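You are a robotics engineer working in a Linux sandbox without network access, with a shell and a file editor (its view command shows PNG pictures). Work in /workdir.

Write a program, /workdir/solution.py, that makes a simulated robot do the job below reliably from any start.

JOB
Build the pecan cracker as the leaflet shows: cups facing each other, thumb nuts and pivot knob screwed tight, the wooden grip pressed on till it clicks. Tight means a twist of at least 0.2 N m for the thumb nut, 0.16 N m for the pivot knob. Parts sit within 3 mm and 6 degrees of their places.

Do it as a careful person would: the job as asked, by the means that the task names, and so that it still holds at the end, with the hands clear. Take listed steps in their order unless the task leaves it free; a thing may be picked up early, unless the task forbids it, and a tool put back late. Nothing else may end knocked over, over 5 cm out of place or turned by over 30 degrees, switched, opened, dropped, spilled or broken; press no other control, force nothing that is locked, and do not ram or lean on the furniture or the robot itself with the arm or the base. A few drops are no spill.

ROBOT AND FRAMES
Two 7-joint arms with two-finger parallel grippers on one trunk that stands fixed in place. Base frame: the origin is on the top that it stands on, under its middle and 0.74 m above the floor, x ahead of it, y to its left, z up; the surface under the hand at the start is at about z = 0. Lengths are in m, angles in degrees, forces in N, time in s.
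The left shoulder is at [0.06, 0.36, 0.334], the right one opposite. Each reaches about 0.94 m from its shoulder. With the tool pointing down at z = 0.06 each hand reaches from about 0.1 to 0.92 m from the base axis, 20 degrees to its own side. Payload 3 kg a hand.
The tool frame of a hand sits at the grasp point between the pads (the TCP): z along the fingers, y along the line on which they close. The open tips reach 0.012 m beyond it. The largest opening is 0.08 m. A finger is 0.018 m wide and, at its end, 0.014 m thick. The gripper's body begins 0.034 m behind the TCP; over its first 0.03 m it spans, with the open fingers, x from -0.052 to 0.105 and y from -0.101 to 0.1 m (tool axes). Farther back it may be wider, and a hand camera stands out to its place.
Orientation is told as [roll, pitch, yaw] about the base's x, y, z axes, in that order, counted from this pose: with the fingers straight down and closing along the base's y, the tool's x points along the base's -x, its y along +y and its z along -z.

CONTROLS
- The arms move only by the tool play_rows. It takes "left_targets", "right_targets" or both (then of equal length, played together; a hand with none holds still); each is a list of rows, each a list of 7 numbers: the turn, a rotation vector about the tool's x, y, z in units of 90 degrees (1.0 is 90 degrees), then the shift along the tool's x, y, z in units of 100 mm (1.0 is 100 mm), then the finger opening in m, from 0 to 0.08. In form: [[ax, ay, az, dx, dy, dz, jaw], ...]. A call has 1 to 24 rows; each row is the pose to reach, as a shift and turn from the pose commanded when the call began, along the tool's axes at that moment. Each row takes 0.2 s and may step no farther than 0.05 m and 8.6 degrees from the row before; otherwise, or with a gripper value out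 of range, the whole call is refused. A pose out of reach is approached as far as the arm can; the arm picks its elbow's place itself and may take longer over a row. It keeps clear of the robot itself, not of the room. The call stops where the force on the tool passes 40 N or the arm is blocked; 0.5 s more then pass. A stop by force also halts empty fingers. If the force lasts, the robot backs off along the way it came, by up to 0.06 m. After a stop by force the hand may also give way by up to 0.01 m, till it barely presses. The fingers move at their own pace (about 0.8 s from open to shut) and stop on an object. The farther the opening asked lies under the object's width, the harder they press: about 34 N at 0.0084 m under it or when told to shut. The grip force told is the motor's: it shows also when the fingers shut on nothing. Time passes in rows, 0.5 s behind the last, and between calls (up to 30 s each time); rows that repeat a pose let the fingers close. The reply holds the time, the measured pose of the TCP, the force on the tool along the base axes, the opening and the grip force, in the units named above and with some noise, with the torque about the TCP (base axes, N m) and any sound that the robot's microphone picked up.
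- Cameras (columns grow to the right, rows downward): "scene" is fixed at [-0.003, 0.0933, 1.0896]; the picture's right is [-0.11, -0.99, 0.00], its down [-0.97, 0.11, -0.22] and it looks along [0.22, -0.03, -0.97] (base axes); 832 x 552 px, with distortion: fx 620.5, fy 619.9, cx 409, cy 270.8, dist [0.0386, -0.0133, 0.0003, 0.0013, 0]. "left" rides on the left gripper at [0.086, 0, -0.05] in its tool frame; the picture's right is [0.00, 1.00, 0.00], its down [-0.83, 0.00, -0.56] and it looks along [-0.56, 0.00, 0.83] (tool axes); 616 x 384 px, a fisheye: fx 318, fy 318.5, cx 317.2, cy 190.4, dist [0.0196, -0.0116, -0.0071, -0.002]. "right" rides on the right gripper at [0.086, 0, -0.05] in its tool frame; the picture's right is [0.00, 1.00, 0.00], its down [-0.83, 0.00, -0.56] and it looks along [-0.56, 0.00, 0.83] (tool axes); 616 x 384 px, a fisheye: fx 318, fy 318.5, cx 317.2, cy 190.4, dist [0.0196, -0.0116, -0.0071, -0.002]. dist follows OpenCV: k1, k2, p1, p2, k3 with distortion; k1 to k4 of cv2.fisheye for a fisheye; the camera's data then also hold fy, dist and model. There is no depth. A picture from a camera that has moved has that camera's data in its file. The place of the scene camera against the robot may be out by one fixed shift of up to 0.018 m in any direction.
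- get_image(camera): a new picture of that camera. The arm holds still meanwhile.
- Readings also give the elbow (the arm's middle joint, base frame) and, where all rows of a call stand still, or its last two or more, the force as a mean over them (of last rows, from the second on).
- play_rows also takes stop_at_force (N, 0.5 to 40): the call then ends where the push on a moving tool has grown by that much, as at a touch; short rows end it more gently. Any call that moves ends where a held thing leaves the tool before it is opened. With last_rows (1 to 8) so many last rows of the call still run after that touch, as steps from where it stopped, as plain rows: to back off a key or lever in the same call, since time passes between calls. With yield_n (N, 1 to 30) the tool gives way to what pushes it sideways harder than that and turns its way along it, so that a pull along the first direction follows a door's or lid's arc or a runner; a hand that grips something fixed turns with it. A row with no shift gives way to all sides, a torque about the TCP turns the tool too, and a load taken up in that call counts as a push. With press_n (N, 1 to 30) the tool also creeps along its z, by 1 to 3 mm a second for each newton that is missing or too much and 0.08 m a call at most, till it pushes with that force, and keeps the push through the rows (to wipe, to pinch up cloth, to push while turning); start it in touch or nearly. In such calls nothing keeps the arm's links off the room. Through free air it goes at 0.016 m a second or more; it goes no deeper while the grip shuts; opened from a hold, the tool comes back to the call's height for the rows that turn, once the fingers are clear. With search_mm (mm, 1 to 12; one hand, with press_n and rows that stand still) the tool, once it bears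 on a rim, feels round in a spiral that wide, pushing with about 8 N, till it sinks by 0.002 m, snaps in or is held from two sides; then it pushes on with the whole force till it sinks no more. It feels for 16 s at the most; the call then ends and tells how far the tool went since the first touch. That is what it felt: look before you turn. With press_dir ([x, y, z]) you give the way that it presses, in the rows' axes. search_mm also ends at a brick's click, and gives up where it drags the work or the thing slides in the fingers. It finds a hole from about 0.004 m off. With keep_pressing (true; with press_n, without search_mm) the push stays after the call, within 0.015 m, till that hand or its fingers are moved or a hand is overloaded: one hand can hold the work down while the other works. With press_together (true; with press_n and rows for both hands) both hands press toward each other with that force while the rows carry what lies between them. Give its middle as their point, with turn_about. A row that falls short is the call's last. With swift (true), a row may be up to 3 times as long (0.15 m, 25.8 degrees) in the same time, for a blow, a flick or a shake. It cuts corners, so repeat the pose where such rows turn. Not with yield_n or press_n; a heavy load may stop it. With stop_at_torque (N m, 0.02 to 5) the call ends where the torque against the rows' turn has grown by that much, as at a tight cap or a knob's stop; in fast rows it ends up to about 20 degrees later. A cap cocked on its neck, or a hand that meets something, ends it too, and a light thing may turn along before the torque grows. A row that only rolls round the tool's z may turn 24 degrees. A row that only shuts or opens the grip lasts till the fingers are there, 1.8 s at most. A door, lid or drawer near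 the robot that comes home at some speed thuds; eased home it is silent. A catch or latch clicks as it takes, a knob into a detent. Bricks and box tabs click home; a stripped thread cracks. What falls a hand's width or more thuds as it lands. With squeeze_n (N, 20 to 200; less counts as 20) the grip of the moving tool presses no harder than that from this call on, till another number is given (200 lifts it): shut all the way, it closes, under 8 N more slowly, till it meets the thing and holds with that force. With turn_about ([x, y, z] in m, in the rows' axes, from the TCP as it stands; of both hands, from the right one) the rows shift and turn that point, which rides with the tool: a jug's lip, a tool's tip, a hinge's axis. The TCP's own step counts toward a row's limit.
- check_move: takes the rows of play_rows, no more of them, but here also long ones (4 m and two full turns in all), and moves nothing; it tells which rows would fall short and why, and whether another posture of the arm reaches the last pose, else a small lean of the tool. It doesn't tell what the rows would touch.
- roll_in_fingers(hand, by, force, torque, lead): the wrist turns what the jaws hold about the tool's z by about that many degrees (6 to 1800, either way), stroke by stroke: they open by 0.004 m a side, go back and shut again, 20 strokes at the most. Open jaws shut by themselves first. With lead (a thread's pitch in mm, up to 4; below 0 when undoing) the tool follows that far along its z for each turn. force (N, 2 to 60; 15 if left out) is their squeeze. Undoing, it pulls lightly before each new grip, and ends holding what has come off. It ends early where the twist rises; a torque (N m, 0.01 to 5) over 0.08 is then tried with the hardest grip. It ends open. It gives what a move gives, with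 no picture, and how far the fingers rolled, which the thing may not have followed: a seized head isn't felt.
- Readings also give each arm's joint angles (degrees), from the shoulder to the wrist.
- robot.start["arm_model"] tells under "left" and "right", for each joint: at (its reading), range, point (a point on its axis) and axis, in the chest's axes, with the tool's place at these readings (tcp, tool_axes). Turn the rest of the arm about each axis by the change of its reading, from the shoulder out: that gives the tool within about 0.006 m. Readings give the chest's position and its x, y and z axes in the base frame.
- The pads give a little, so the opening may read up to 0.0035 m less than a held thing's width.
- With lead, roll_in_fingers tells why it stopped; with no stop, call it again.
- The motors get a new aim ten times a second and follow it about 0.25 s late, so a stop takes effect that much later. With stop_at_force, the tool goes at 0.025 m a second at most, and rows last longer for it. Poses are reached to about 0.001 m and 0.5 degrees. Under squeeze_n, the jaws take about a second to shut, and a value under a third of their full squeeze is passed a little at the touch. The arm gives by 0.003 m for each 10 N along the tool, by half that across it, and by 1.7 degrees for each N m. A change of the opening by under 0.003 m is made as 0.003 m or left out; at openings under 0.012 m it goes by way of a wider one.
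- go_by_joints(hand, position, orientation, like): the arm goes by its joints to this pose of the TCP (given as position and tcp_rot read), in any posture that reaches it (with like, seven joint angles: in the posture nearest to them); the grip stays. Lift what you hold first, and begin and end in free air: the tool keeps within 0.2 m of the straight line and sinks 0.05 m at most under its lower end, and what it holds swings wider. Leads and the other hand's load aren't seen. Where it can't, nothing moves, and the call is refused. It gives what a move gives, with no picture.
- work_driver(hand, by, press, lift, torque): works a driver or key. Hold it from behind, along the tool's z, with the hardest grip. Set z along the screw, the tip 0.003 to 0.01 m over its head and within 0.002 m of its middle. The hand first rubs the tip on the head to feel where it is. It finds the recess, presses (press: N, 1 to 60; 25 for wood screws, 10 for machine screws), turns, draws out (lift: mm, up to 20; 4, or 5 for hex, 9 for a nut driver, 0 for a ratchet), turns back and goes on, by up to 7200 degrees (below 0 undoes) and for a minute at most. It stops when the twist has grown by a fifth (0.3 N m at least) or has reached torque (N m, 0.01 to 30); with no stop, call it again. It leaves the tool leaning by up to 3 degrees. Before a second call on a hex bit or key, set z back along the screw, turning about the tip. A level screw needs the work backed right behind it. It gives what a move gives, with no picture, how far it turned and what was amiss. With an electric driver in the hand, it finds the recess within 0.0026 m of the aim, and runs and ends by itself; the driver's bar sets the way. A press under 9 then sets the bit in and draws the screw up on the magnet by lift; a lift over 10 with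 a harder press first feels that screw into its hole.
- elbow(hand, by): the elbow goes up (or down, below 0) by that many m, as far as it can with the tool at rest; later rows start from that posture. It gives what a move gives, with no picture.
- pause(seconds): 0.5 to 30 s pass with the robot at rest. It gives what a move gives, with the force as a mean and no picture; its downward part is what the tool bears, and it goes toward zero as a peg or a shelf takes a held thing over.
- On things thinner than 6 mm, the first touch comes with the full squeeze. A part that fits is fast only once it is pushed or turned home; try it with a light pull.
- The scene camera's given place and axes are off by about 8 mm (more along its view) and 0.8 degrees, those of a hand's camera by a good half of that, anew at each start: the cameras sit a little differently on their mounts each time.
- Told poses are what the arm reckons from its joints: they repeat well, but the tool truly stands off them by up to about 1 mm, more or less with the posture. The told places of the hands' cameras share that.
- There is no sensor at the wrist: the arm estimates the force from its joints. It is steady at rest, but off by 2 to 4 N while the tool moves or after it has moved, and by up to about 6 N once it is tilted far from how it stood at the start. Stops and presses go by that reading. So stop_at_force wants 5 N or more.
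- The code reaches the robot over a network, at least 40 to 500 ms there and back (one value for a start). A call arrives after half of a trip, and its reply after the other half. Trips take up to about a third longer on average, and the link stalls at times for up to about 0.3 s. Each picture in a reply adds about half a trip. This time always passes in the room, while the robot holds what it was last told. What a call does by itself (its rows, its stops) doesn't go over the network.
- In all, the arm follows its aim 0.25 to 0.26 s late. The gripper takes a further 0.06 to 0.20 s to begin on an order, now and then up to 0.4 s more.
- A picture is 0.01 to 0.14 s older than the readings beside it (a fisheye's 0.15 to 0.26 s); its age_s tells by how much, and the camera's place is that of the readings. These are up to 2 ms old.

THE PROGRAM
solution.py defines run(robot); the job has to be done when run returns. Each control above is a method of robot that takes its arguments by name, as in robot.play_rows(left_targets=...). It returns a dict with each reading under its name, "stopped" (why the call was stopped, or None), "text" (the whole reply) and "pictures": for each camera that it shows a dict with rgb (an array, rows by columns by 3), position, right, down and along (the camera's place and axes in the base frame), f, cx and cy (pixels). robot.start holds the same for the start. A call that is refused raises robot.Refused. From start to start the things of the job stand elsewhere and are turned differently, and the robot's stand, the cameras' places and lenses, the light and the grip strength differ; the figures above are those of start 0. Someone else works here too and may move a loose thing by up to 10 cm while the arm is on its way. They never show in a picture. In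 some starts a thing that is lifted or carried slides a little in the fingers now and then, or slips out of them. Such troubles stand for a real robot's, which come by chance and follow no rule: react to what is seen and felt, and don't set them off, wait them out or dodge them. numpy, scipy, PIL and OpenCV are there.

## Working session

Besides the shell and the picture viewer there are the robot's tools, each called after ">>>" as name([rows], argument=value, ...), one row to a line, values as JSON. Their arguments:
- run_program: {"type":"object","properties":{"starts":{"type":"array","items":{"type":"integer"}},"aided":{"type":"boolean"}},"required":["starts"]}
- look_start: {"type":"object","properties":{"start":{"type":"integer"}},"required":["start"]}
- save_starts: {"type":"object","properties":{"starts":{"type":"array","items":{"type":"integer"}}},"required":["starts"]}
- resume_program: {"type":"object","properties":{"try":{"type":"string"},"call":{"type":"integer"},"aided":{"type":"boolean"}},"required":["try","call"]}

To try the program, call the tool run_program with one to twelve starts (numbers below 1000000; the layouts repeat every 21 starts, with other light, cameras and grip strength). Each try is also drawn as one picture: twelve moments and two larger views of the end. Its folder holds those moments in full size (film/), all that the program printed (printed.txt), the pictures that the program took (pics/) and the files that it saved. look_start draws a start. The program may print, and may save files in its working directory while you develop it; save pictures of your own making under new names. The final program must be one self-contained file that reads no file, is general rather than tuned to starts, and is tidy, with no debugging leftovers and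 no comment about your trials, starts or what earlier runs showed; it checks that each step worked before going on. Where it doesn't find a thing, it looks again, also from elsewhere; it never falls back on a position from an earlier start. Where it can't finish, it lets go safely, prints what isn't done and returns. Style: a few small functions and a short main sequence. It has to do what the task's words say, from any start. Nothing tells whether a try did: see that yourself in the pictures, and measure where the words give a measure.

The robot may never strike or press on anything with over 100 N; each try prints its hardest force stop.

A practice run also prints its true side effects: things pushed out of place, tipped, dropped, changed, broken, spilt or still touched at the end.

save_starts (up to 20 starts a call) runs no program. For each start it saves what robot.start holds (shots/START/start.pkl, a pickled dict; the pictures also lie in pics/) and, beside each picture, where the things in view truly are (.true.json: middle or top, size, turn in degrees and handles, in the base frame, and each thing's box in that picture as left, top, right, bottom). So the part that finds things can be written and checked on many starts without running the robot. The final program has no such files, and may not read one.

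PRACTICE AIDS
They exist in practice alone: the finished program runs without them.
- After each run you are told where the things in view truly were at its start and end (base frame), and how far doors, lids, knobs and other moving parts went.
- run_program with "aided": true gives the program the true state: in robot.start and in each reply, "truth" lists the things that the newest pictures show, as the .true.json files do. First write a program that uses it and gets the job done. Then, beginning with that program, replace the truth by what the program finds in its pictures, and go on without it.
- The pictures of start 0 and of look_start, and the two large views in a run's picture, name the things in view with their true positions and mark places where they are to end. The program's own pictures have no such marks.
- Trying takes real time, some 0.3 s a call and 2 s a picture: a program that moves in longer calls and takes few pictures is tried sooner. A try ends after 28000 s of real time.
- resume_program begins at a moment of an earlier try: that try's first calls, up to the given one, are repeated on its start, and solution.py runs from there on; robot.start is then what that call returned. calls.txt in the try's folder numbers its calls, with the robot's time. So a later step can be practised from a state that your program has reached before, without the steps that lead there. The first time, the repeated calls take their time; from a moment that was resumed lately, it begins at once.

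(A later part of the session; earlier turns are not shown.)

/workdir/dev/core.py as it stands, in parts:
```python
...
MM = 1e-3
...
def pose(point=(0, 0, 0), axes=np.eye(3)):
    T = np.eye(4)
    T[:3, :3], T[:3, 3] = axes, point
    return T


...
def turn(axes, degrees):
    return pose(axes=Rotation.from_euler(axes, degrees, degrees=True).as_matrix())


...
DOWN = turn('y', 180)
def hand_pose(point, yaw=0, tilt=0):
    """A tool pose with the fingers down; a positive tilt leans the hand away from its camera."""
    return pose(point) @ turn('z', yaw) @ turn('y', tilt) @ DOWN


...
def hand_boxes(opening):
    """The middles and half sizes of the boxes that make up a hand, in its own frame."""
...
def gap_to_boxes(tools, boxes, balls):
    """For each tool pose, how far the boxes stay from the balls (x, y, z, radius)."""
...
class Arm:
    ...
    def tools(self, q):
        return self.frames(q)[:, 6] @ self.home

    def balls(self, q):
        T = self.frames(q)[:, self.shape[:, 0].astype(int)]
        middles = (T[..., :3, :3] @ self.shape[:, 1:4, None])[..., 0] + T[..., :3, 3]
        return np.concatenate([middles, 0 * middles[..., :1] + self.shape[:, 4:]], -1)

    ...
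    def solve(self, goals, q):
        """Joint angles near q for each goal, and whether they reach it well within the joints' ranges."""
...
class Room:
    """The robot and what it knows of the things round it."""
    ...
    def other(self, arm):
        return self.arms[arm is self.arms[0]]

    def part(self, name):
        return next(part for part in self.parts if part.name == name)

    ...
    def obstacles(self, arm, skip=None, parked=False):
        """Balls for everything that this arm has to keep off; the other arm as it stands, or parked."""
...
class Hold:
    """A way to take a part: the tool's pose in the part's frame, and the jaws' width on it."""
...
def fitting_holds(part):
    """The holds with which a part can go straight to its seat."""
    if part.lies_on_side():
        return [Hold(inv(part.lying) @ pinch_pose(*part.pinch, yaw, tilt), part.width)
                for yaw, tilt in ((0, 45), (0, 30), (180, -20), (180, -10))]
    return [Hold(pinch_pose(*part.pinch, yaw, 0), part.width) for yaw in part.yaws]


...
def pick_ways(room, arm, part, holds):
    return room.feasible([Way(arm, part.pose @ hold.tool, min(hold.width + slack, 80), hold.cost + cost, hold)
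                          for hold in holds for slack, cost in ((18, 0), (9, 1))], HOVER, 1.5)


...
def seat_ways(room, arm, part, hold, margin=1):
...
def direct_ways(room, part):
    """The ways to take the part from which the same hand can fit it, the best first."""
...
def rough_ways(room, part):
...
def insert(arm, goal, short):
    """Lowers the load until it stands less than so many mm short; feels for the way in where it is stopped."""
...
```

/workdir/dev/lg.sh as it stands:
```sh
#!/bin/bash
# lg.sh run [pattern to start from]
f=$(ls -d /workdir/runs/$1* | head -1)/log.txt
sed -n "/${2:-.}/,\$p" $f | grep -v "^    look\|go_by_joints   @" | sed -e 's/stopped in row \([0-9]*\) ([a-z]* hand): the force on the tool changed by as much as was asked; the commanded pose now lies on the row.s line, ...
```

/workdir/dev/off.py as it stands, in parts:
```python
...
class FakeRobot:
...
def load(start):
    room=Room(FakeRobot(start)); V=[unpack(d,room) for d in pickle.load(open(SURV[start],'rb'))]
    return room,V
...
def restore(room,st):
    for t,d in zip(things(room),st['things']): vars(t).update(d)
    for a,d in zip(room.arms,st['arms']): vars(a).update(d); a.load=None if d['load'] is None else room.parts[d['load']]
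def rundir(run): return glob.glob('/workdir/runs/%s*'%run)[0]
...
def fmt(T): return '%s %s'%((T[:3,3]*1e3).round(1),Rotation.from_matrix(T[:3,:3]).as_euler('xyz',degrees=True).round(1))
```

```bash
cd /workdir && W=250 N=62 dev/lg.sh 022_start1 'install ram' | grep -v " fit \| merit"; W=250 N=22 dev/lg.sh 022_start1 'install keeper' | grep -v " fit \| merit"
```

```text
# 169 install ram
 direct_ways ram 2 [('r', 2.0, 36), ('r', 3.5, 27)] 0.2s
# 169 pick ram
 REFUSED 169 go_by_joints it found no way there; nothing moved
 > 170 280s r 4x[-63.4 -42.8 12.2] @ [302.3 86.4 123.2] [0.2, 0.1, 163.7] w48.0 F [0.5, 1.2, -0.7] T -0.01 
 > 171 282s r 4x[-76.1 -19.1 13.7] @ [234.4 125.7 109.2] [0.1, -0.4, 153.6] w48.0 F [0.7, 1.7, 1.0] T 0.08 
 > 172 284s r 5x[-78.8 6.5 14.3] @ [161. 154.4 94.5] [-0.4, 0.0, 143.9] w48.0 F [0.9, 0.4, 0.8] T 0.13 
 > 173 285s r 5x[-74. 32.2 13.3] @ [ 92.6 170. 83.5] [0.1, 0.0, 135.1] w48.0 F [1.7, 1.0, 0.3] T 0.05 right hand out of reach, approached as far as the arm can: row 5 (row 5: the arm would meet the other arm; short by 0.011 m and 1.0 degrees)
 > 174 286s r 1x[-8.7 5.8 2.6] @ [ 92.8 170. 83.6] [0.1, 0.0, 135.2] w48.0 F [1.6, 0.9, 0.2] T 0.05 right hand out of reach, approached as far as the arm can: row 1 (row 1: the arm would meet the other arm; short by 0.011 m and 1.0 degrees)
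 > 175 287s r 1x[-8.9 5.9 2.7] @ [ 92.8 170. 83.5] [0.1, 0.0, 135.2] w48.0 F [1.6, 0.9, 0.3] T 0.05 right hand out of reach, approached as far as the arm can: row 1 (row 1: the arm would meet the other arm; short by 0.011 m and 1.0 degrees)
 > 176 288s r 1x[-8.9 5.9 2.6] @ [ 92.8 170. 83.5] [0.1, 0.0, 135.2] w48.0 F [1.6, 1.0, 0.2] T 0.05 right hand out of reach, approached as far as the arm can: row 1 (row 1: the arm would meet the other arm; short by 0.011 m and 1.0 degrees)
 REFUSED 176 go_by_joints it found no way there; nothing moved
 > 177 289s r 1x[-8.9 5.9 2.6] @ [ 92.8 170. 83.5] [0.1, 0.0, 135.2] w48.0 F [1.6, 1.0, 0.2] T 0.05 right hand out of reach, approached as far as the arm can: row 1 (row 1: the arm would meet the other arm; short by 0.011 m and 1.0 degrees)
 > 178 290s r 1x[-8.9 5.9 2.6] @ [ 92.8 170. 83.5] [0.1, 0.0, 135.2] w48.0 F [1.7, 1.0, 0.3] T 0.06 right hand out of reach, approached as far as the arm can: row 1 (row 1: the arm would meet the other arm; short by 0.011 m and 1.0 degrees)
 > 179 290s r 1x[-8.9 5.9 2.6] @ [ 92.8 170. 83.5] [0.1, 0.0, 135.2] w48.0 F [1.6, 1.0, 0.2] T 0.05 right hand out of reach, approached as far as the arm can: row 1 (row 1: the arm would meet the other arm; short by 0.011 m and 1.0 degrees)
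 > 180 291s r 1x[-8.9 5.9 2.6] @ [ 92.8 170. 83.5] [0.1, 0.0, 135.2] w48.0 F [1.6, 1.0, 0.3] T 0.05 right hand out of reach, approached as far as the arm can: row 1 (row 1: the arm would meet the other arm; short by 0.011 m and 1.0 degrees)
!! TROUBLE in pick ram : the hand does not reach there
!! TROUBLE in install ram : the hand does not reach there
# 180 recover ram
 > 181 292s r 15x[ 0. 0.1 -56.5] {'stop_at_force': 12} @ [ 93. 169.8 84.7] [0.1, 0.0, 135.2] w48.0 F [1.5, 0.4, -0.2] T 0.04 right hand out of reach, approached as far as the arm can: row 2 (row 2: the arm would meet the other arm; short by 0.006 m a
# 181 seek ram
 sightings ram [('0.69', [100.0, 154.0, 17.0]), ('0.41', [93.0, 161.0, 17.0]), ('0.20', [8.0, 279.0, 17.0]), ('0.19', [5.0, 278.0, 17.0])] 2.6s
# 186 install ram
 direct_ways ram 2 [('r', 7.0, 36), ('r', 8.5, 27)] 0.2s
# 186 pick ram
 REFUSED 188 go_by_joints it found no way there; nothing moved
 > 189 313s r 9x[-93.2 128.8 67.4] @ [377.3 36.2 232.9] [0.3, 0.0, 89.6] w48.0 F [0.7, 0.7, -0.3] T 0.15 
 > 190 316s r 10x[-96.1 132.8 75.4] @ [245.6 134.1 157.4] [0.0, -0.1, 111.6] w48.0 F [0.1, 0.6, 1.3] T 0.18 
 > 191 318s r 10x[-95.4 137.8 76.6] @ [ 94. 169.3 86.9] [0.1, -0.2, 132.1] w48.0 F [1.1, 0.0, 0.4] T 0.0 right hand out of reach, approached as far as the arm can: row 10 (row 10: the arm would meet the other arm; short by 0.014 m and 2.0 degrees)
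 > 192 319s r 1x[-9.9 6.7 5.9] @ [ 94.2 169.4 87.2] [0.1, -0.3, 132.0] w48.0 F [1.2, 0.0, 0.5] T 0.0 right hand out of reach, approached as far as the arm can: row 1 (row 1: the arm would meet the other arm; short by 0.013 m and 2.0 degrees)
 > 193 320s r 1x[-10. 7. 6.3] @ [ 94.2 169.4 87.2] [0.1, -0.3, 132.0] w48.0 F [1.2, 0.1, 0.5] T 0.0 right hand out of reach, approached as far as the arm can: row 1 (row 1: the arm would meet the other arm; short by 0.014 m and 2.0 degrees)
 > 194 321s r 1x[-10. 7. 6.3] @ [ 94.2 169.4 87.2] [0.1, -0.3, 132.0] w48.0 F [1.3, 0.1, 0.5] T 0.0 right hand out of reach, approached as far as the arm can: row 1 (row 1: the arm would meet the other arm; short by 0.014 m and 2.0 degrees)
 REFUSED 194 go_by_joints it found no way there; nothing moved
 > 195 322s r 1x[-4.2 5.5 7.1] @ [ 94.1 169.4 87.2] [0.1, -0.3, 132.0] w48.0 F [1.2, 0.0, 0.6] T -0.01 right hand out of reach, approached as far as the arm can: row 1 (row 1: the arm would meet the other arm; short by 0.01 m and 1.0 degrees)
 > 196 323s r 1x[-4.1 5.4 7.1] @ [ 94.2 169.4 87.2] [0.1, -0.3, 132.0] w48.0 F [1.1, 0.0, 0.5] T -0.01 right hand out of reach, approached as far as the arm can: row 1 (row 1: the arm would meet the other arm; short by 0.01 m and 1.0 degrees)
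 > 197 324s r 1x[-4.2 5.5 7.1] @ [ 94.2 169.4 87.2] [0.1, -0.3, 132.0] w48.0 F [1.1, 0.0, 0.5] T -0.01 right hand out of reach, approached as far as the arm can: row 1 (row 1: the arm would meet the other arm; short by 0.01 m and 1.0 degrees)
 > 198 325s r 1x[-4.2 5.5 7.1] @ [ 94.1 169.4 87.2] [0.1, -0.3, 132.0] w48.0 F [1.0, 0.0, 0.5] T -0.01 right hand out of reach, approached as far as the arm can: row 1 (row 1: the arm would meet the other arm; short by 0.01 m and 1.0 degrees)
!! TROUBLE in pick ram : the hand does not reach there
!! TROUBLE in install ram : the hand does not reach there
# 198 recover ram
 > 199 327s r 14x[ -0.3 0.1 -52.8] {'stop_at_force': 12} @ [ 93.6 169.5 102.7] [-0.1, -0.1, 132.0] w48.0 F [1.7, 1.9, 0.2] T 0.09 right hand out of reach, approached as far as the arm can: row 5 (row 5: the arm would meet the other arm; short by 0.00
# 199 seek ram
 sightings ram [('0.68', [100.0, 154.0, 17.0]), ('0.42', [93.0, 161.0, 17.0]), ('0.21', [13.0, 278.0, 17.0]), ('0.21', [8.0, 279.0, 17.0])] 2.6s
# 204 install ram
 direct_ways ram 2 [('r', 11.9, 36), ('r', 13.5, 27)] 0.2s
# 204 pick ram
 REFUSED 206 go_by_joints it found no way there; nothing moved
 > 207 348s r 9x[-93. 128.4 67.5] @ [377.2 36.3 233.1] [-0.2, 0.0, 89.3] w48.0 F [1.2, 1.0, 0.3] T 0.05 
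 > 208 350s r 10x[-95.2 133.7 74.5] @ [244.4 133.9 158. ] [0.4, -0.1, 111.2] w48.0 F [0.6, 1.3, 1.7] T 0.17 
 > 209 354s r 10x[-93.9 136.8 78.1] @ [ 82.6 171.5 80.9] [-0.3, 0.0, 133.7] w48.0 F [0.2, 0.6, 0.8] T 0.0 
 > 210 354s r 1x[0. 0. 0.] @ [ 82.7 171.5 80.9] [-0.2, 0.0, 133.7] w36.0 F [0.3, 0.6, 0.8] T 0.0 
 > 213 357s r 3x[-1.2 0. 8. ] sf @ [ 82.1 171.7 73.3] [-0.3, 0.0, 133.8] w36.0 F [0.8, 2.1, 1.9] T 0.07 
 > 214 361s r 15x[-0.6 -0. 57.4] sf @ [ 81. 172.4 15.9] [0.5, -0.1, 133.8] w36.0 F [0.6, 1.1, 0.4] T 0.0 
 > 217 363s r 1x[ 0.3 -0.6 0.2] sf @ [ 82.7 172.7 15.7] [-0.2, 0.1, 133.8] w36.0 F [0.8, 1.0, 0.5] T 0.0 
 > 218 364s r 1x[-0.4 0.8 -0.1] sf @ [ 81.3 172.6 15.6] [-0.2, 0.0, 133.8] w36.0 F [0.5, 1.8, 1.0] T 0.04 
 > 219 365s r 1x[0. 0. 0.] @ [ 81.2 172.6 15.7] [0.1, -0.4, 133.8] w18.0 F [-0.5, 0.2, 0.2] T 0.1 
 > 222 368s r 4x[ -0.5 0.1 -65. ] @ [ 81.3 172.9 70.6] [0.1, -0.4, 133.8] w18.0 F [0.4, 0.8, -2.8] T 0.05 right hand out of reach, approached as far as the arm can: row 4 (row 4: the arm would meet the other arm; short by 0.01 m and 0.0 degrees)
# 242 install keeper plate
 direct_ways keeper plate 2 [('l', 3.5, 48), ('l', 5.1, 39)] 0.1s
# 242 pick keeper plate
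 REFUSED 244 go_by_joints it found no way there; nothing moved
 > 245 404s l 9x[-100.1 -117.1 66.4] @ [404.1 -21.3 233.2] [-0.3, 0.1, -88.2] w56.9 F [-0.3, -0.4, -1.7] T -0.1 
 > 246 407s l 9x[-106.1 -120.9 74.5] @ [ 285.8 -131. 158.8] [0.1, 0.0, -109.5] w56.9 F [0.4, -1.2, -1.3] T -0.05 
 > 247 409s l 10x[-106.1 -126.5 79.5] @ [ 136. -187.1 82.5] [-0.1, 0.0, -131.6] w56.9 F [0.7, -0.2, -2.1] T -0.05 left hand out of reach, approached as far as the arm can: row 10 (row 10: the arm would meet the other arm; short by 0.006 m and 1.0 deg
 > 248 410s l 1x[-4.4 -2.4 3.5] @ [ 136.5 -186.8 82.6] [-0.1, -0.1, -131.5] w56.9 F [0.6, 0.3, -1.7] T -0.04 left hand out of reach, approached as far as the arm can: row 1 (row 1: the arm would meet the other arm; short by 0.005 m and 0.0 degrees)
 > 249 411s l 1x[-4.9 -2.6 3.6] @ [ 136.5 -186.8 82.6] [-0.1, -0.1, -131.5] w56.9 F [0.7, 0.4, -1.5] T -0.04 left hand out of reach, approached as far as the arm can: row 1 (row 1: the arm would meet the other arm; short by 0.007 m and 1.0 degrees)
 > 250 412s l 1x[-4.9 -2.6 3.6] @ [ 136.4 -186.8 82.7] [-0.1, -0.1, -131.5] w56.9 F [0.6, 0.5, -1.9] T -0.04 left hand out of reach, approached as far as the arm can: row 1 (row 1: the arm would meet the other arm; short by 0.007 m and 1.0 degrees)
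 REFUSED 250 go_by_joints it found no way there; nothing moved
 > 251 413s l 1x[-1.3 -3.4 6.3] @ [ 136.3 -186.8 82.7] [-0.1, -0.1, -131.5] w56.9 F [0.5, 0.6, -1.7] T -0.04 left hand out of reach, approached as far as the arm can: row 1 (row 1: the arm would meet the other arm; short by 0.007 m and 1.0 degrees)
 > 252 414s l 1x[-1.2 -3.3 6.3] @ [ 136.4 -186.8 82.7] [-0.1, -0.1, -131.5] w56.9 F [0.5, 0.3, -1.6] T -0.03 left hand out of reach, approached as far as the arm can: row 1 (row 1: the arm would meet the other arm; short by 0.007 m and 1.0 degrees)
 > 253 415s l 1x[-1.3 -3.4 6.3] @ [ 136.3 -186.8 82.7] [-0.1, -0.1, -131.5] w56.9 F [0.4, 0.4, -1.5] T -0.05 left hand out of reach, approached as far as the arm can: row 1 (row 1: the arm would meet the other arm; short by 0.007 m and 1.0 degrees)
 > 254 416s l 1x[-1.2 -3.3 6.3] @ [ 136.3 -186.8 82.7] [-0.1, -0.1, -131.5] w56.9 F [0.4, 0.3, -1.7] T -0.04 left hand out of reach, approached as far as the arm can: row 1 (row 1: the arm would meet the other arm; short by 0.007 m and 1.0 degrees)
!! TROUBLE in pick keeper plate : the hand does not reach there
!! TROUBLE in install keeper plate : the hand does not reach there
# 254 recover keeper plate
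 > 255 416s l 15x[ -0.1 -0.1 -57.3] {'stop_at_force': 12} @ [ 136.3 -186.8 82.7] [-0.1, -0.1, -131.5] w56.9 F [0.5, 0.3, -1.6] T -0.04 left hand out of reach, approached as far as the arm can: row 1 (row 1: the arm would meet the other arm; short by 
# 255 seek keeper plate
 sightings keeper plate [('0.75', [132.0, -189.0, 4.0]), ('0.29', [-107.0, -236.0, 4.0]), ('0.28', [-106.0, -22.0, 4.0]), ('0.25', [-107.0, -52.0, 4.0])] 1.5s
# 260 install keeper plate
```

```bash
cd /workdir && W=250 N=24 dev/lg.sh 022_start2 'install lever' | grep -v " fit \| merit"; W=250 N=24 dev/lg.sh 022_start3 'install lever' | grep -v " fit \| merit";  W=330 N=44 dev/lg.sh 022_start3 'screw' | grep -v " fit \| merit\| 1x" | sed -e 's/F \[[^]]*\]//'
```

```text
# 503 install lever
 direct_ways lever 0 [] 0.2s
 rough_ways lever 36 [('l', 1.2, 34), ('l', 1.2, 34), ('l', 1.3, 34)] 1.3s
# 503 pick lever
 > 505 1076s l 1x[-0. -0. -0.] @ [ 393.4 -174.1 81.8] [0.1, 29.9, -173.8] w34.5 F [0.5, -0.7, 0.4] T 0.03 
 > 508 1080s l 2x[-3.4 -0.4 7.1] sf @ [ 393.5 -173.1 74. ] [0.1, 29.9, -173.8] w34.5 F [-0.8, -1.1, 0.6] T 0.17 
 > 509 1084s l 15x[-28.1 0.5 49.7] sf @ [ 394.7 -173.7 16.9] [0.0, 29.9, -173.8] w34.5 F [-1.8, -0.7, -0.1] T 0.25 
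 > 512 1086s l 1x[-0.5 -0.1 -0.6] sf @ [ 394. -173.3 17.1] [-0.3, 30.5, -173.5] w34.5 F [-1.1, -0.6, -0.6] T 0.15 
 > 513 1088s l 1x[-0. 0. 0.] @ [ 394. -173.3 17.2] [-0.3, 30.5, -173.5] w15.6 F [-0.9, -0.4, -0.4] T 0.08 
 > 516 1092s l 4x[ 33. -0.3 -56. ] @ [ 394.2 -173.6 82.1] [-0.4, 30.5, -173.5] w15.6 F [-0.3, -0.5, -2.9] T -0.14 
# 516 set_aside left
 spare_ways left 2 [('l', 0.6, 26), ('l', 0.8, 26)] 1.3s
!! TROUBLE in set_aside left : there is no free way for the arm
!! TROUBLE in install lever : there is no free way for the arm
# 516 recover lever
 > 517 1098s l 15x[ 29.4 -0.3 -49.9] {'stop_at_force': 12} @ [ 394.6 -173.3 140.1] [-0.4, 30.5, -173.5] w15.6 F [-0.4, -0.2, -2.8] T -0.12 
# 517 set_aside left
 spare_ways left 2 [('l', 0.9, 26), ('l', 0.9, 26)] 1.2s
!! TROUBLE in set_aside left : there is no free way for the arm
# 596 install lever
 direct_ways lever 0 [] 0.2s
 rough_ways lever 16 [('r', 1.7, 34), ('l', 1.7, 34), ('l', 1.8, 34)] 0.9s
# 596 pick lever
 > 599 1141s r 1x[ 0. -0. 0.] @ [ 380.2 -255.3 81.9] [-0.2, 29.8, -0.1] w32.5 F [1.0, 0.6, 1.8] T 0.3 
 > 602 1144s r 3x[-4.5 0.3 6.8] sf @ [ 380.7 -255. 73.3] [0.2, 30.2, 0.1] w32.5 F [0.4, 1.4, 3.1] T 0.36 
 > 603 1147s r 15x[-28.5 -0.1 48.8] sf @ [ 381.1 -255.1 16.9] [0.2, 30.2, 0.1] w32.5 F [-0.9, 2.2, 2.7] T 0.24 
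 > 606 1150s r 1x[0.1 0.1 0.2] sf @ [ 380.8 -255.1 16.9] [-0.2, 29.8, -0.2] w32.5 F [-0.4, 2.0, 1.8] T 0.21 
 > 607 1151s r 1x[ 0. 0. -0.] @ [ 380.7 -255. 16.8] [-0.2, 29.8, -0.1] w15.5 F [-0.8, 1.9, 1.8] T 0.22 
 > 610 1154s r 4x[ 32.3 -0.2 -56.4] @ [ 380.7 -254.4 82.2] [-0.2, 29.8, -0.2] w15.5 F [-0.5, 1.7, -4.1] T 0.1 
# 610 set_aside right
 spare_ways right 2 [('r', 1.8, 26), ('r', 2.2, 26)] 6.2s
!! TROUBLE in set_aside right : there is no free way for the arm
!! TROUBLE in install lever : there is no free way for the arm
# 610 recover lever
 > 611 1165s r 15x[ 28.7 -0.2 -50.2] {'stop_at_force': 12} @ [ 380.7 -255.2 140. ] [-0.2, 29.7, -0.2] w15.5 F [0.1, 0.5, -3.8] T 0.0 
# 611 set_aside right
 spare_ways right 2 [('r', 3.1, 26), ('r', 3.4, 26)] 9.0s
!! TROUBLE in set_aside right : there is no free way for the arm
# 305 screw right
 > 306 517s r 13x[0 0 0] {'press_n': 4} @ [371.5 61.3 78.9] [-0.4, 0.3, -54.0] w24.5  T 0.09 
 > 308 521s r 12x[0 0 0] @ [371.4 60.9 78.7] [-0.2, -0.7, -139.5] w32.5  T 0.14 
 > 309 522s r 4x[ 0.8 -0. 4.5] {'stop_at_force': 15} @ [372.5 62.1 74.5] [0.0, 0.0, -114.0] w32.5  T 0.06 
 > 311 527s r 14x[0 0 0] @ [371. 62. 73.5] [-0.2, 0.1, -54.5] w24.5  T 0.24 
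 > 313 532s r 12x[0 0 0] @ [372.3 61.7 74.1] [-0.3, 0.2, -141.0] w32.5  T 0.2 
 > 314 534s r 4x[-0.5 -0. -0.1] {'stop_at_force': 15} @ [371.8 61.3 74. ] [0.3, -0.2, -113.6] w32.5  T 0.18 
 > 316 539s r 14x[0 0 0] @ [371.4 61.4 73.1] [-0.1, -0.2, -53.9] w24.5  T 0.1 
 > 318 544s r 12x[0 0 0] @ [371.8 61.8 74.7] [0.4, -0.1, -141.0] w32.5  T 0.05 
 > 319 545s r 4x[-0.1 0.4 0.5] {'stop_at_force': 15} @ [372.2 61.1 73.5] [-0.4, 0.0, -114.2] w32.5  T 0.07 
 > 321 550s r 14x[0 0 0] @ [371.4 61.5 72.8] [0.0, 0.1, -54.6] w24.5  T 0.17 
 > 323 554s r 12x[0 0 0] @ [372. 61.3 73.9] [0.2, -0.1, -141.8] w31.5  T 0.1 
 > 324 556s r 5x[ 0. -0.1 -0.3] {'stop_at_force': 15} @ [372.4 61.1 74. ] [-0.1, -0.1, -113.9] w31.5  T 0.07 
 > 326 561s r 14x[0 0 0] @ [371.4 61.3 73. ] [0.2, 0.3, -54.3] w24.5  T 0.07 
 > 328 565s r 12x[0 0 0] @ [371.8 60.9 73.8] [-0.1, 0.0, -141.8] w31.5  T 0.04 
 > 329 566s r 5x[ 0.4 -0.3 -0.4] {'stop_at_force': 15} @ [372.2 61.5 74.4] [0.0, 0.0, -113.9] w31.5  T 0.11 
 > 331 571s r 14x[0 0 0] @ [371.1 61.8 73.6] [0.1, 0.2, -54.4] w24.5  T 0.1 
 > 333 575s r 12x[0 0 0] @ [372.2 61.2 74.2] [-0.2, 0.2, -141.6] w31.5  T 0.09 
 > 334 577s r 4x[-0.1 -0.3 -0. ] {'stop_at_force': 15} @ [372. 61.7 74.4] [-0.1, -0.3, -113.5] w31.5  T 0.13 
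 > 336 582s r 14x[0 0 0] @ [371.1 61.7 73.6] [0.0, 0.2, -53.9] w24.5  T 0.09 
 > 338 586s r 12x[0 0 0] @ [371.6 62. 74.1] [0.1, 0.0, -141.0] w32.5  T 0.12 
 > 339 588s r 4x[-0.1 0.7 -0.1] {'stop_at_force': 15} @ [372.5 61.1 74. ] [-0.1, 0.1, -114.0] w32.5  T 0.11 
 > 341 590s r 2x[0 0 0] @ [371.6 61.5 74. ] [-0.2, -0.3, -154.4] w24.5  T 0.07 
 > 343 592s r 2x[0 0 0] @ [372.1 60.9 73.9] [0.0, -0.3, -125.8] w32.5  T 0.11 
 > 345 599s r roll_in_fingers {'by': 45, 'force': 60, 'torque': 0.25, 'lead': 1} @ [371.4 61.5 74.7] [-0.2, 0.2, -173.9] w38.5  T 0.19 fingers rolled: 45.0 | strokes: 1
 > 347 601s r 3x[0 0 0] @ [371.1 61.8 75.1] [0.1, 0.0, -104.9] w32.5  T 0.2 
 > 348 602s r 2x[-0.1 0.9 0.9] {'stop_at_force': 15} @ [372.1 60.7 73.5] [-0.5, 0.1, -114.2] w32.5  T 0.21 
```

```bash
cd /workdir && export OPENBLAS_NUM_THREADS=1 && cat >> dev/off.py <<'E'
def state_at(run,n):
    d=rundir(run); st=pickle.load(open(f'{d}/v/state{n}.pkl','rb'))
    r=FakeRobot(0); r.start=st['start']; room=Room(r); restore(room,st); return room
def which(room,arm,q):
    ob=room.obstacles(arm,parked=True); b=arm.balls(q[None])[0]; j=arm.shape[:,0]; tall=ob[ob[:,2]>.04]
    d=cdist(b[j>2,:3],tall[:,:3])-tall[:,3]-b[j>2,3:]; i,k=np.unravel_index(d.argmin(),d.shape)
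    hb=hand_boxes(40); hg=gap_to_boxes(arm.tools(q[None]),hb,ob[ob[:,3]>.03])
    return 'link gap %.0f joint %d at %s vs %s hand gap %.0f'%(d[i,k]*1e3,j[j>2][i],(b[j>2][i]*1e3).round(),(tall[k]*1e3).round(),hg[0]*1e3)
E
cat > /tmp/k.py <<'E'
import sys; sys.path.insert(0,'/workdir/dev')
from off import *
for run,n,k,stuck in (('022_start1',169,2,(92.8,170,83.5,135.2)),('022_start1',242,3,(136.4,-186.8,82.7,-131.5))):
    room=state_at(run,n); part=room.parts[k]; w=direct_ways(room,part)[0]; arm=w.arm
    print(w.q,which(room,arm,w.q)); q=arm.solve(hand_pose(np.array(stuck[:3])*MM,stuck[3])[None],w.q[None])[0][0]; print(' stuck',q,which(room,arm,q), room.other(arm).rest)
    for a in room.arms:
        for h in fitting_holds(part): print(a.side,[round(x.cost,1) for x in seat_ways(room,a,part,h)],[round(x.cost,1) for x in pick_ways(room,a,part,[Hold(o@h.tool,h.width) for o in part.turns])])
E
python3 /tmp/k.py; W=250 N=40 dev/lg.sh 022_start3 'install keeper' | grep -v " fit \| merit"; W=330 N=54 dev/lg.sh 022_start3 '> 348' | grep -v " fit \| merit\| 1x" | sed -e 's/F \[[^]]*\]//' | head -24
```

```text
[ 87.59  22.68   0.01 130.58  -0.    26.74 -46.11] link gap 9 joint 5 at [ 82. 172. 328.  52.] vs [ 85. 295. 334.  62.] hand gap 53
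 stuck [ 86.64  22.15  -0.16 130.94   0.14  26.91 -48.84] link gap 11 joint 5 at [ 93. 170. 331.  52.] vs [ 85. 295. 334.  62.] hand gap 53 [-21.27 -31.35   0.01 136.37   0.01  74.99 -21.26]
left [] []
left [np.float64(1.3)] []
right [np.float64(0.9)] [np.float64(1.1), np.float64(2.7)]
right [np.float64(1.3)] []
[ 82.59  25.35   0.01 126.17  -0.02  28.48 -49.38] link gap 2 joint 5 at [ 131. -189.  326.   52.] vs [  85. -295.  334.   62.] hand gap 64
 stuck [ 82.11  24.71  -0.07 126.52   0.04  28.77 -49.49] link gap 5 joint 5 at [ 136. -187.  330.   52.] vs [  85. -295.  334.   62.] hand gap 63 [-21.26 -31.36   0.02 136.37   0.01  74.99 -21.25]
left [np.float64(1.4), np.float64(1.4)] [np.float64(2.2), np.float64(3.8)]
right [np.float64(1.1), np.float64(1.1)] []
# 176 install keeper plate
 direct_ways keeper plate 0 [] 0.2s
 rough_ways keeper plate 8 [('l', 1.3, 48), ('l', 1.7, 48), ('l', 2.7, 48)] 1.0s
# 176 pick keeper plate
 REFUSED 176 go_by_joints it found no way there; nothing moved
 > 177 286s l 5x[ 37.9 -82.7 13.8] @ [ 300.1 -126. 120.8] [-2.6, -2.9, -46.0] w25.7 F [0.3, 1.2, -1.3] T 0.0 
 > 178 288s l 5x[ 20.6 -89.9 16.8] @ [ 220.5 -175. 107.4] [-3.9, -6.5, -68.7] w25.7 F [-0.9, -0.3, -1.1] T 0.11 
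 > 179 289s l 5x[ 2. -91.4 19.8] @ [ 134.4 -208.5 94.1] [-2.7, -11.2, -90.9] w25.7 F [1.4, 0.4, -2.5] T -0.19 
 > 180 290s l 5x[-15.9 -91.1 20.9] @ [ 86.9 -217.8 87.1] [-1.9, -13.2, -101.9] w25.7 F [0.3, 1.1, -1.9] T 0.04 left hand out of reach, approached as far as the arm can: row 3 (row 3: the arm would meet the robot's body; short by 0.007 m and 2.0 degre
 > 181 291s l 3x[-15.3 -41.8 11.3] @ [ 85.3 -217.9 87. ] [-1.8, -13.2, -102.5] w25.7 F [1.7, 1.2, -1.1] T -0.02 left hand out of reach, approached as far as the arm can: row 1 (row 1: the arm would meet the robot's body; short by 0.014 m and 3.0 degr
 > 182 292s l 3x[-15.3 -40.1 11.1] @ [ 85.3 -217.8 87. ] [-1.8, -13.2, -102.5] w25.7 F [1.7, 1.1, -1.1] T 0.01 left hand out of reach, approached as far as the arm can: row 1 (row 1: the arm would meet the robot's body; short by 0.015 m and 3.0 degre
 > 183 293s l 3x[-15.4 -40. 11.1] @ [ 85.3 -217.8 87. ] [-1.8, -13.2, -102.5] w25.7 F [1.7, 1.1, -1.1] T 0.0 left hand out of reach, approached as far as the arm can: row 1 (row 1: the arm would meet the robot's body; short by 0.015 m and 3.0 degrees
 REFUSED 183 go_by_joints it found no way there; nothing moved
 > 184 294s l 2x[ -2.7 -20.1 8. ] @ [ 85.3 -217.8 87. ] [-1.8, -13.2, -102.5] w25.7 F [1.7, 1.1, -1.1] T -0.01 left hand out of reach, approached as far as the arm can: row 1 (row 1: the arm would meet the robot's body; short by 0.011 m and 3.0 degre
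 > 185 295s l 2x[ -2.7 -20.1 8. ] @ [ 85.3 -217.8 87. ] [-1.8, -13.2, -102.5] w25.7 F [1.7, 1.1, -1.1] T -0.01 left hand out of reach, approached as far as the arm can: row 1 (row 1: the arm would meet the robot's body; short by 0.011 m and 3.0 degre
 > 186 296s l 2x[ -2.7 -20.1 8. ] @ [ 85.3 -217.8 87. ] [-1.8, -13.2, -102.5] w25.7 F [1.7, 1.1, -1.2] T -0.01 left hand out of reach, approached as far as the arm can: row 1 (row 1: the arm would meet the robot's body; short by 0.011 m and 3.0 degre
 > 187 297s l 2x[ -2.7 -20.1 8. ] @ [ 85.3 -217.8 87. ] [-1.8, -13.2, -102.5] w25.7 F [1.6, 1.1, -1.2] T -0.02 left hand out of reach, approached as far as the arm can: row 1 (row 1: the arm would meet the robot's body; short by 0.011 m and 3.0 degre
 REFUSED 187 go_by_joints it found no way there; nothing moved
 > 188 298s l 2x[-11.7 -20.7 8.3] @ [ 85.3 -217.8 87. ] [-1.8, -13.2, -102.5] w25.7 F [1.6, 1.2, -1.3] T 0.0 left hand out of reach, approached as far as the arm can: row 1 (row 1: the arm would meet the robot's body; short by 0.013 m and 3.0 degrees
 > 189 299s l 2x[-11.7 -20.7 8.3] @ [ 85.3 -217.8 87. ] [-1.8, -13.2, -102.5] w25.7 F [1.6, 1.2, -1.2] T -0.02 left hand out of reach, approached as far as the arm can: row 1 (row 1: the arm would meet the robot's body; short by 0.013 m and 3.0 degre
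 > 190 300s l 2x[-11.7 -20.7 8.3] @ [ 85.3 -217.8 87. ] [-1.8, -13.2, -102.5] w25.7 F [1.6, 1.1, -1.2] T -0.02 left hand out of reach, approached as far as the arm can: row 1 (row 1: the arm would meet the robot's body; short by 0.013 m and 3.0 degre
 > 191 300s l 2x[-11.7 -20.7 8.3] @ [ 85.3 -217.8 87. ] [-1.8, -13.2, -102.5] w25.7 F [1.6, 1.1, -1.2] T -0.02 left hand out of reach, approached as far as the arm can: row 1 (row 1: the arm would meet the robot's body; short by 0.013 m and 3.0 degre
 REFUSED 191 go_by_joints it found no way there; nothing moved
 > 192 302s l 2x[ -8. -20.6 7.3] @ [ 85.3 -217.8 87. ] [-1.8, -13.2, -102.5] w25.7 F [1.6, 1.1, -1.2] T -0.02 left hand out of reach, approached as far as the arm can: row 1 (row 1: the arm would meet the robot's body; short by 0.012 m and 3.0 degree
 > 193 302s l 2x[ -8. -20.6 7.3] @ [ 85.3 -217.8 87. ] [-1.8, -13.2, -102.5] w25.7 F [1.5, 1.1, -1.1] T -0.01 left hand out of reach, approached as far as the arm can: row 1 (row 1: the arm would meet the robot's body; short by 0.012 m and 3.0 degree
 > 194 303s l 2x[ -8. -20.6 7.3] @ [ 85.3 -217.8 87. ] [-1.8, -13.2, -102.5] w25.7 F [1.6, 1.1, -1.2] T 0.0 left hand out of reach, approached as far as the arm can: row 1 (row 1: the arm would meet the robot's body; short by 0.012 m and 3.0 degrees)
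 > 195 304s l 2x[ -8. -20.6 7.3] @ [ 85.3 -217.8 87. ] [-1.8, -13.2, -102.5] w25.7 F [1.6, 1.1, -1.1] T -0.01 left hand out of reach, approached as far as the arm can: row 1 (row 1: the arm would meet the robot's body; short by 0.012 m and 3.0 degree
 REFUSED 195 go_by_joints it found no way there; nothing moved
 > 196 305s l 2x[ -2.7 -20.1 8. ] @ [ 85.3 -217.8 87. ] [-1.8, -13.2, -102.5] w25.7 F [1.6, 1.1, -1.1] T 0.0 left hand out of reach, approached as far as the arm can: row 1 (row 1: the arm would meet the robot's body; short by 0.011 m and 3.0 degrees
 > 197 306s l 2x[ -2.7 -20.1 8. ] @ [ 85.3 -217.8 87. ] [-1.8, -13.2, -102.5] w25.7 F [1.6, 1.2, -1.2] T 0.0 left hand out of reach, approached as far as the arm can: row 1 (row 1: the arm would meet the robot's body; short by 0.011 m and 3.0 degrees
 > 198 307s l 2x[ -2.7 -20.1 8. ] @ [ 85.3 -217.8 87. ] [-1.8, -13.2, -102.5] w25.7 F [1.6, 1.1, -1.1] T 0.0 left hand out of reach, approached as far as the arm can: row 1 (row 1: the arm would meet the robot's body; short by 0.011 m and 3.0 degrees
 > 199 308s l 2x[ -2.7 -20.1 8. ] @ [ 85.3 -217.8 87. ] [-1.8, -13.2, -102.5] w25.7 F [1.6, 1.1, -1.1] T -0.01 left hand out of reach, approached as far as the arm can: row 1 (row 1: the arm would meet the robot's body; short by 0.011 m and 3.0 degre
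 REFUSED 199 go_by_joints it found no way there; nothing moved
 > 200 309s l 2x[-11.7 -20.7 8.3] @ [ 85.3 -217.8 87. ] [-1.8, -13.2, -102.5] w25.7 F [1.6, 1.2, -1.1] T 0.0 left hand out of reach, approached as far as the arm can: row 1 (row 1: the arm would meet the robot's body; short by 0.013 m and 3.0 degrees
 > 201 310s l 2x[-11.7 -20.7 8.3] @ [ 85.3 -217.8 87. ] [-1.8, -13.2, -102.5] w25.7 F [1.6, 1.1, -1.1] T 0.0 left hand out of reach, approached as far as the arm can: row 1 (row 1: the arm would meet the robot's body; short by 0.013 m and 3.0 degrees
 > 202 311s l 2x[-11.7 -20.7 8.3] @ [ 85.3 -217.8 87. ] [-1.8, -13.2, -102.5] w25.7 F [1.6, 1.1, -1.1] T -0.01 left hand out of reach, approached as far as the arm can: row 1 (row 1: the arm would meet the robot's body; short by 0.013 m and 3.0 degre
 > 203 312s l 2x[-11.7 -20.7 8.3] @ [ 85.3 -217.8 87. ] [-1.8, -13.2, -102.5] w25.7 F [1.6, 1.1, -1.1] T 0.0 left hand out of reach, approached as far as the arm can: row 1 (row 1: the arm would meet the robot's body; short by 0.013 m and 3.0 degrees
!! TROUBLE in pick keeper plate : the hand does not reach there
!! TROUBLE in install keeper plate : the hand does not reach there
# 203 recover keeper plate
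 > 348 602s r 2x[-0.1 0.9 0.9] {'stop_at_force': 15} @ [372.1 60.7 73.5] [-0.5, 0.1, -114.2] w32.5  T 0.21 
 > 350 607s r 14x[0 0 0] @ [372.3 60.1 74.3] [0.0, 0.1, -53.8] w25.0  T 0.5 
 > 352 612s r 13x[0 0 0] @ [372.5 60.6 74.3] [-0.2, 0.2, -134.6] w32.0  T 0.01 
 > 353 613s r 3x[ 0.2 -1. 0.1] {'stop_at_force': 15} @ [371.7 61.4 73.9] [-0.2, -0.2, -113.8] w32.0  T 0.15 
 > 355 616s r 2x[0 0 0] @ [371.8 61.8 74. ] [-0.1, -0.1, -153.7] w25.0  T 0.19 
 > 357 618s r 2x[0 0 0] @ [371.8 61.5 73.9] [0.0, 0.0, -116.8] w31.8  T 0.14 
 > 358 619s r 2x[-0. 0.1 -0.3] {'stop_at_force': 15} @ [371.9 61.5 74.3] [-0.1, -0.1, -129.1] w31.8  T 0.15 
 > 359 632s r roll_in_fingers {'by': 45, 'force': 60, 'torque': 0.25, 'lead': 1} @ [371.6 62.1 74. ] [0.0, 0.0, -131.8] w38.5  T 0.19 fingers rolled: 1.0 | strokes: 2 | stopped: the twist at the wrist rose to the torque asked for
# 359 let_go right
 > 360 633s r 5x[ 0. 0. -39.5] @ [371. 61.7 113.6] [0.0, 0.0, -131.8] w32.5  T 0.01 
# 360 measure thumb nut
 MEASURED thumb nut 0.4 mm 0.0 deg [ 0. -0.1 0.4] [ 0. 0. -0.1] | TRUE [0.3 0.7 0. ] yaw -164 tilt 0
# 366 install thumb nut
 direct_ways thumb nut 30 [('r', 1.9, 44), ('r', 1.9, 44), ('r', 1.9, 44)] 8.9s
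# 366 pick thumb nut
 > 371 664s r 3x[-0.6 -1.2 7.9] sf @ [323.3 215.5 72.2] [0.0, 0.1, 163.7] w44.5  T 0.14 
 > 372 668s r 15x[ 0.4 -0.1 57.2] sf @ [323.5 215.9 14.9] [0.0, -0.2, 164.2] w44.5  T 0.14 
 > 380 676s r 4x[ 0.2 0.2 -65. ] @ [323.8 215.8 79.9] [0.2, 0.2, 163.7] w25.0  T 0.08 
# 380 aim right
# 384 check_hold right
 > 385 688s r 9x[-0.1 0.1 24.9] sf @ [371.7 -58.7 95.9] [0.4, 0.1, -147.9] w25.0  T 0.24 
# 390 check_hold right
# 391 insert right
 > 392 695s r 15x[-0.1 -0.1 14.6] sf @ [371.3 -58.9 86.8] [0.4, 0.1, -148.9] w25.0  T 0.31 TOUCH
```

```bash
cd /workdir && export OPENBLAS_NUM_THREADS=1 && cat > /tmp/k.py <<'E'
import sys; sys.path.insert(0,'/workdir/dev')
from off import *
room=state_at('022_start3',176); part=room.parts[3]; ws=rough_ways(room,part)
for w in ws[:8]: print(w.arm.side,round(w.cost,1),fmt(w.goal@DOWN),w.q,which(room,w.arm,w.q))
w=ws[0]; arm=w.arm
T=pose(np.array((85.3,-217.8,87))*MM)@turn('xyz',(-1.8,-13.2,-102.5))@DOWN
q=arm.solve(T[None],w.q[None])[0][0]; print(' stuck',q,which(room,arm,q)); print((arm.balls(q[None])[0]*1e3).round())
E
python3 /tmp/k.py; sed -n '/^# 203 recover/,+22p' runs/022_start3/log.txt | grep -v "fit \|look\|merit" | cut -c1-200;  grep -h "robot's body" runs/0[012]*/log.txt | grep -v "85.3 -217.8" | cut -c1-330 | head
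```

```text
left 1.3 [  42.2 -225.9   15.9] [  -0.   -15.  -113.1] [ 83.46  27.55   8.37 128.27  10.06  10.71 -32.33] link gap 16 joint 5 at [  67. -167.  320.   52.] vs [  85. -295.  334.   62.] hand gap 45
left 1.7 [  45.3 -218.5   15.9] [  -0.   -15.  -113.1] [ 51.81  33.44  33.88 127.23 -41.01  14.67   4.98] link gap 21 joint 4 at [ 40. -59. 257.  57.] vs [-36.   0. 239.  20.] hand gap 48
left 2.7 [  39.  -233.2   15.9] [  -0.   -15.  -113.1] [ 84.18  28.33   7.92 126.76   9.69  11.39 -31.66] link gap 9 joint 5 at [  64. -174.  320.   52.] vs [  85. -295.  334.   62.] hand gap 43
left 2.9 [  42.2 -225.9   15.9] [  -0.   -15.  -113.1] [ 83.46  27.55   8.37 128.27  10.06  10.71 -32.33] link gap 16 joint 5 at [  67. -167.  320.   52.] vs [  85. -295.  334.   62.] hand gap 45
left 3.3 [  45.3 -218.5   15.9] [  -0.   -15.  -113.1] [ 51.81  33.44  33.88 127.23 -41.01  14.67   4.98] link gap 21 joint 4 at [ 40. -59. 257.  57.] vs [-36.   0. 239.  20.] hand gap 48
left 3.7 [  39.  -233.2   15.9] [  -0.   -15.  -113.1] [ 84.18  28.33   7.92 126.76   9.69  11.39 -31.66] link gap 9 joint 5 at [  64. -174.  320.   52.] vs [  85. -295.  334.   62.] hand gap 43
left 4.9 [  42.2 -225.9   16.8] [ 0.  45.  66.9] [  30.35   53.67   51.57  115.93 -152.02    6.34  -85.17] link gap 25 joint 4 at [ 152. -177.  286.   57.] vs [  85. -295.  334.   62.] hand gap 64
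left 6.5 [  42.2 -225.9   16.8] [ 0.  45.  66.9] [  30.35   53.67   51.57  115.93 -152.02    6.34  -85.17] link gap 25 joint 4 at [ 152. -177.  286.   57.] vs [  85. -295.  334.   62.] hand gap 64
 stuck [ 79.97  25.8    7.48 129.12   9.29  13.24 -25.17] link gap 17 joint 5 at [ 102. -173.  288.   52.] vs [  85. -295.  334.   62.] hand gap 51
[[  -9.  348.  334.   62.]
 [  26.  354.  334.   62.]
 [  60.  360.  334.   62.]
 [  94.  366.  334.   62.]
 [ 129.  372.  334.   62.]
 [  60.  360.  334.   65.]
 [  63.  343.  370.   65.]
 [  66.  326.  405.   65.]
 [  69.  309.  441.   65.]
 [  72.  292.  476.   65.]
 [  75.  275.  512.   65.]
 [  78.  258.  547.   65.]
 [  81.  241.  583.   65.]
 [  84.  224.  619.   65.]
 [  26.  147.  586.   62.]
 [  66.  149.  584.   62.]
 [ 106.  151.  582.   62.]
 [ 146.  154.  580.   62.]
 [  71.  148.  585.   70.]
 [  72.  122.  550.   70.]
 [  73.   95.  515.   70.]
 [  74.   69.  480.   70.]
 [  76.   43.  445.   70.]
 [  77.   16.  411.   70.]
 [  78.  -10.  376.   70.]
 [  80.  -36.  341.   70.]
 [  81.  -63.  306.   70.]
 [  82.  -89.  271.   70.]
 [   9. -104.  281.   57.]
 [  46.  -97.  276.   57.]
 [  82.  -89.  271.   57.]
 [ 119.  -81.  267.   57.]
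 [ 155.  -74.  262.   57.]
 [  99. -182.  250.   52.]
 [ 102. -173.  288.   52.]
 [ 105. -164.  327.   52.]]
# 203 recover keeper plate
    > 204 314s l play_rows 14x[-12.1  -1.6 -51.6] {'stop_at_force': 12} @ [  85.  -218.   118.8] [-1.8, -13.2, -102.5] w25.7 F [0.2, 0.3, -2.3] T -0.11 left hand out of reach, approached as far as the
# 204 seek keeper plate
    > 205 316s l go_by_joints   @ [461.  102.5 299.8] [-0.2, -0.3, -50.8] w25.7 F [1.6, 0.2, -1.6] T 0.02 
    > 206 319s l go_by_joints   @ [420.1 500.1 420.1] [-0.3, -0.1, 0.1] w25.7 F [0.6, 0.9, -0.2] T 0.09 
    > 207 322s r go_by_joints   @ [ 139.4 -130.2  199.6] [0.1, 45.0, 55.0] w56.8 F [1.1, 2.5, 1.0] T 0.23 
   sightings keeper plate [('0.79', [42.0, -226.0, 4.0]), ('0.30', [-107.0, -20.0, 4.0]), ('0.29', [-107.0, -294.0, 4.0]), ('0.24', [-107.0, -222.0, 4.0])] 1.4s
# 209 install keeper plate
   direct_ways keeper plate 0 [] 0.2s
   rough_ways keeper plate 34 [('l', 3.4, 48), ('l', 4.9, 48), ('l', 4.9, 39)] 2.9s
# 209 pick keeper plate
    > 210 331s r go_by_joints   @ [ 420.1 -500.6  419.7] [-0.1, 0.2, -0.2] w56.8 F [0.4, 1.3, 1.8] T 0.07 
    > 211 334s l go_by_joints   @ [457.9  98.8 300.4] [0.2, 0.0, -48.9] w25.7 F [0.7, 1.4, -1.2] T 0.03 
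    > 212 336s l go_by_joints   @ [  54.3 -195.7   80.7] [0.3, -14.9, -113.0] w25.7 F [2.4, 0.2, -2.1] T -0.12 
    > 213 338s l play_rows 1x[0. 0. 0.]  @ [  54.5 -195.8   80.7] [0.3, -14.9, -113.0] w47.8 F [2.5, 0.2, -2.1] T -0.12 
    > 216 340s l play_rows 2x[1.  0.1 7.8] {'stop_at_force': 8} @ [  54.8 -196.8   73.1] [-0.4, -15.2, -113.4] w47.8 F [-0.2, 1.6, 0.1] T -0.04 
    > 217 344s l play_rows 15x[14.8 -0.1 55.2] {'stop_at_force': 8} @ [  54.5 -196.2   16.3] [0.1, -15.1, -113.2] w47.8 F [-0.1, 1.1, -3.1] T 0.06 
(120, 190, 15) 25 gap -3 link 18 right hand would fall short: row 17, 18, 19, 20 (row 17: the arm would meet the robot's body; short by 0.005 m and 0.0 degrees; no clear posture reaches the last pose from here; it does with the tool turned by [27.0, 13.0, 0.0] degrees about the base axes)
(83, 32, 15) 25 gap -15 link 1 right hand would fall short: row 18, 19, 20 (row 18: the arm would meet the robot's body; short by 0.017 m and 0.0 degrees; no clear posture reaches the last pose from here; it does with the tool turned by [-13.0, 27.0, 0.0] degrees about the base axes)
(83, 32, 15) 115 gap -28 link 1 right hand would fall short: row 17, 18, 19, 20 (row 17: the arm would meet the robot's body; short by 0.007 m and 2.0 degrees; no clear posture reaches the last pose from here)
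    > 88 134s l play_rows 15x[-0.3  0.1 56.7] {'stop_at_force': 8} @ [242.  309.1  68.8] [-0.1, 0.4, -154.4] w56.8 F [0.4, -0.4, -0.1] stops so far: 1 | stopped in row 5 (left hand): the arm was blocked (arm near the robot's body); the commanded pose is now the measured one
    > 180 290s l play_rows 5x[-15.9 -91.1  20.9]  @ [  86.9 -217.8   87.1] [-1.9, -13.2, -101.9] w25.7 F [0.3, 1.1, -1.9] T 0.04 left hand out of reach, approached as far as the arm can: row 3 (row 3: the arm would meet the robot's body; short by 0.007 m and 2.0 degrees)
    > 181 291s l play_rows 3x[-15.3 -41.8  11.3]  @ [  85.3 -217.9   87. ] [-1.8, -13.2, -102.5] w25.7 F [1.7, 1.2, -1.1] T -0.02 left hand out of reach, approached as far as the arm can: row 1 (row 1: the arm would meet the robot's body; short by 0.014 m and 3.0 degrees)
```

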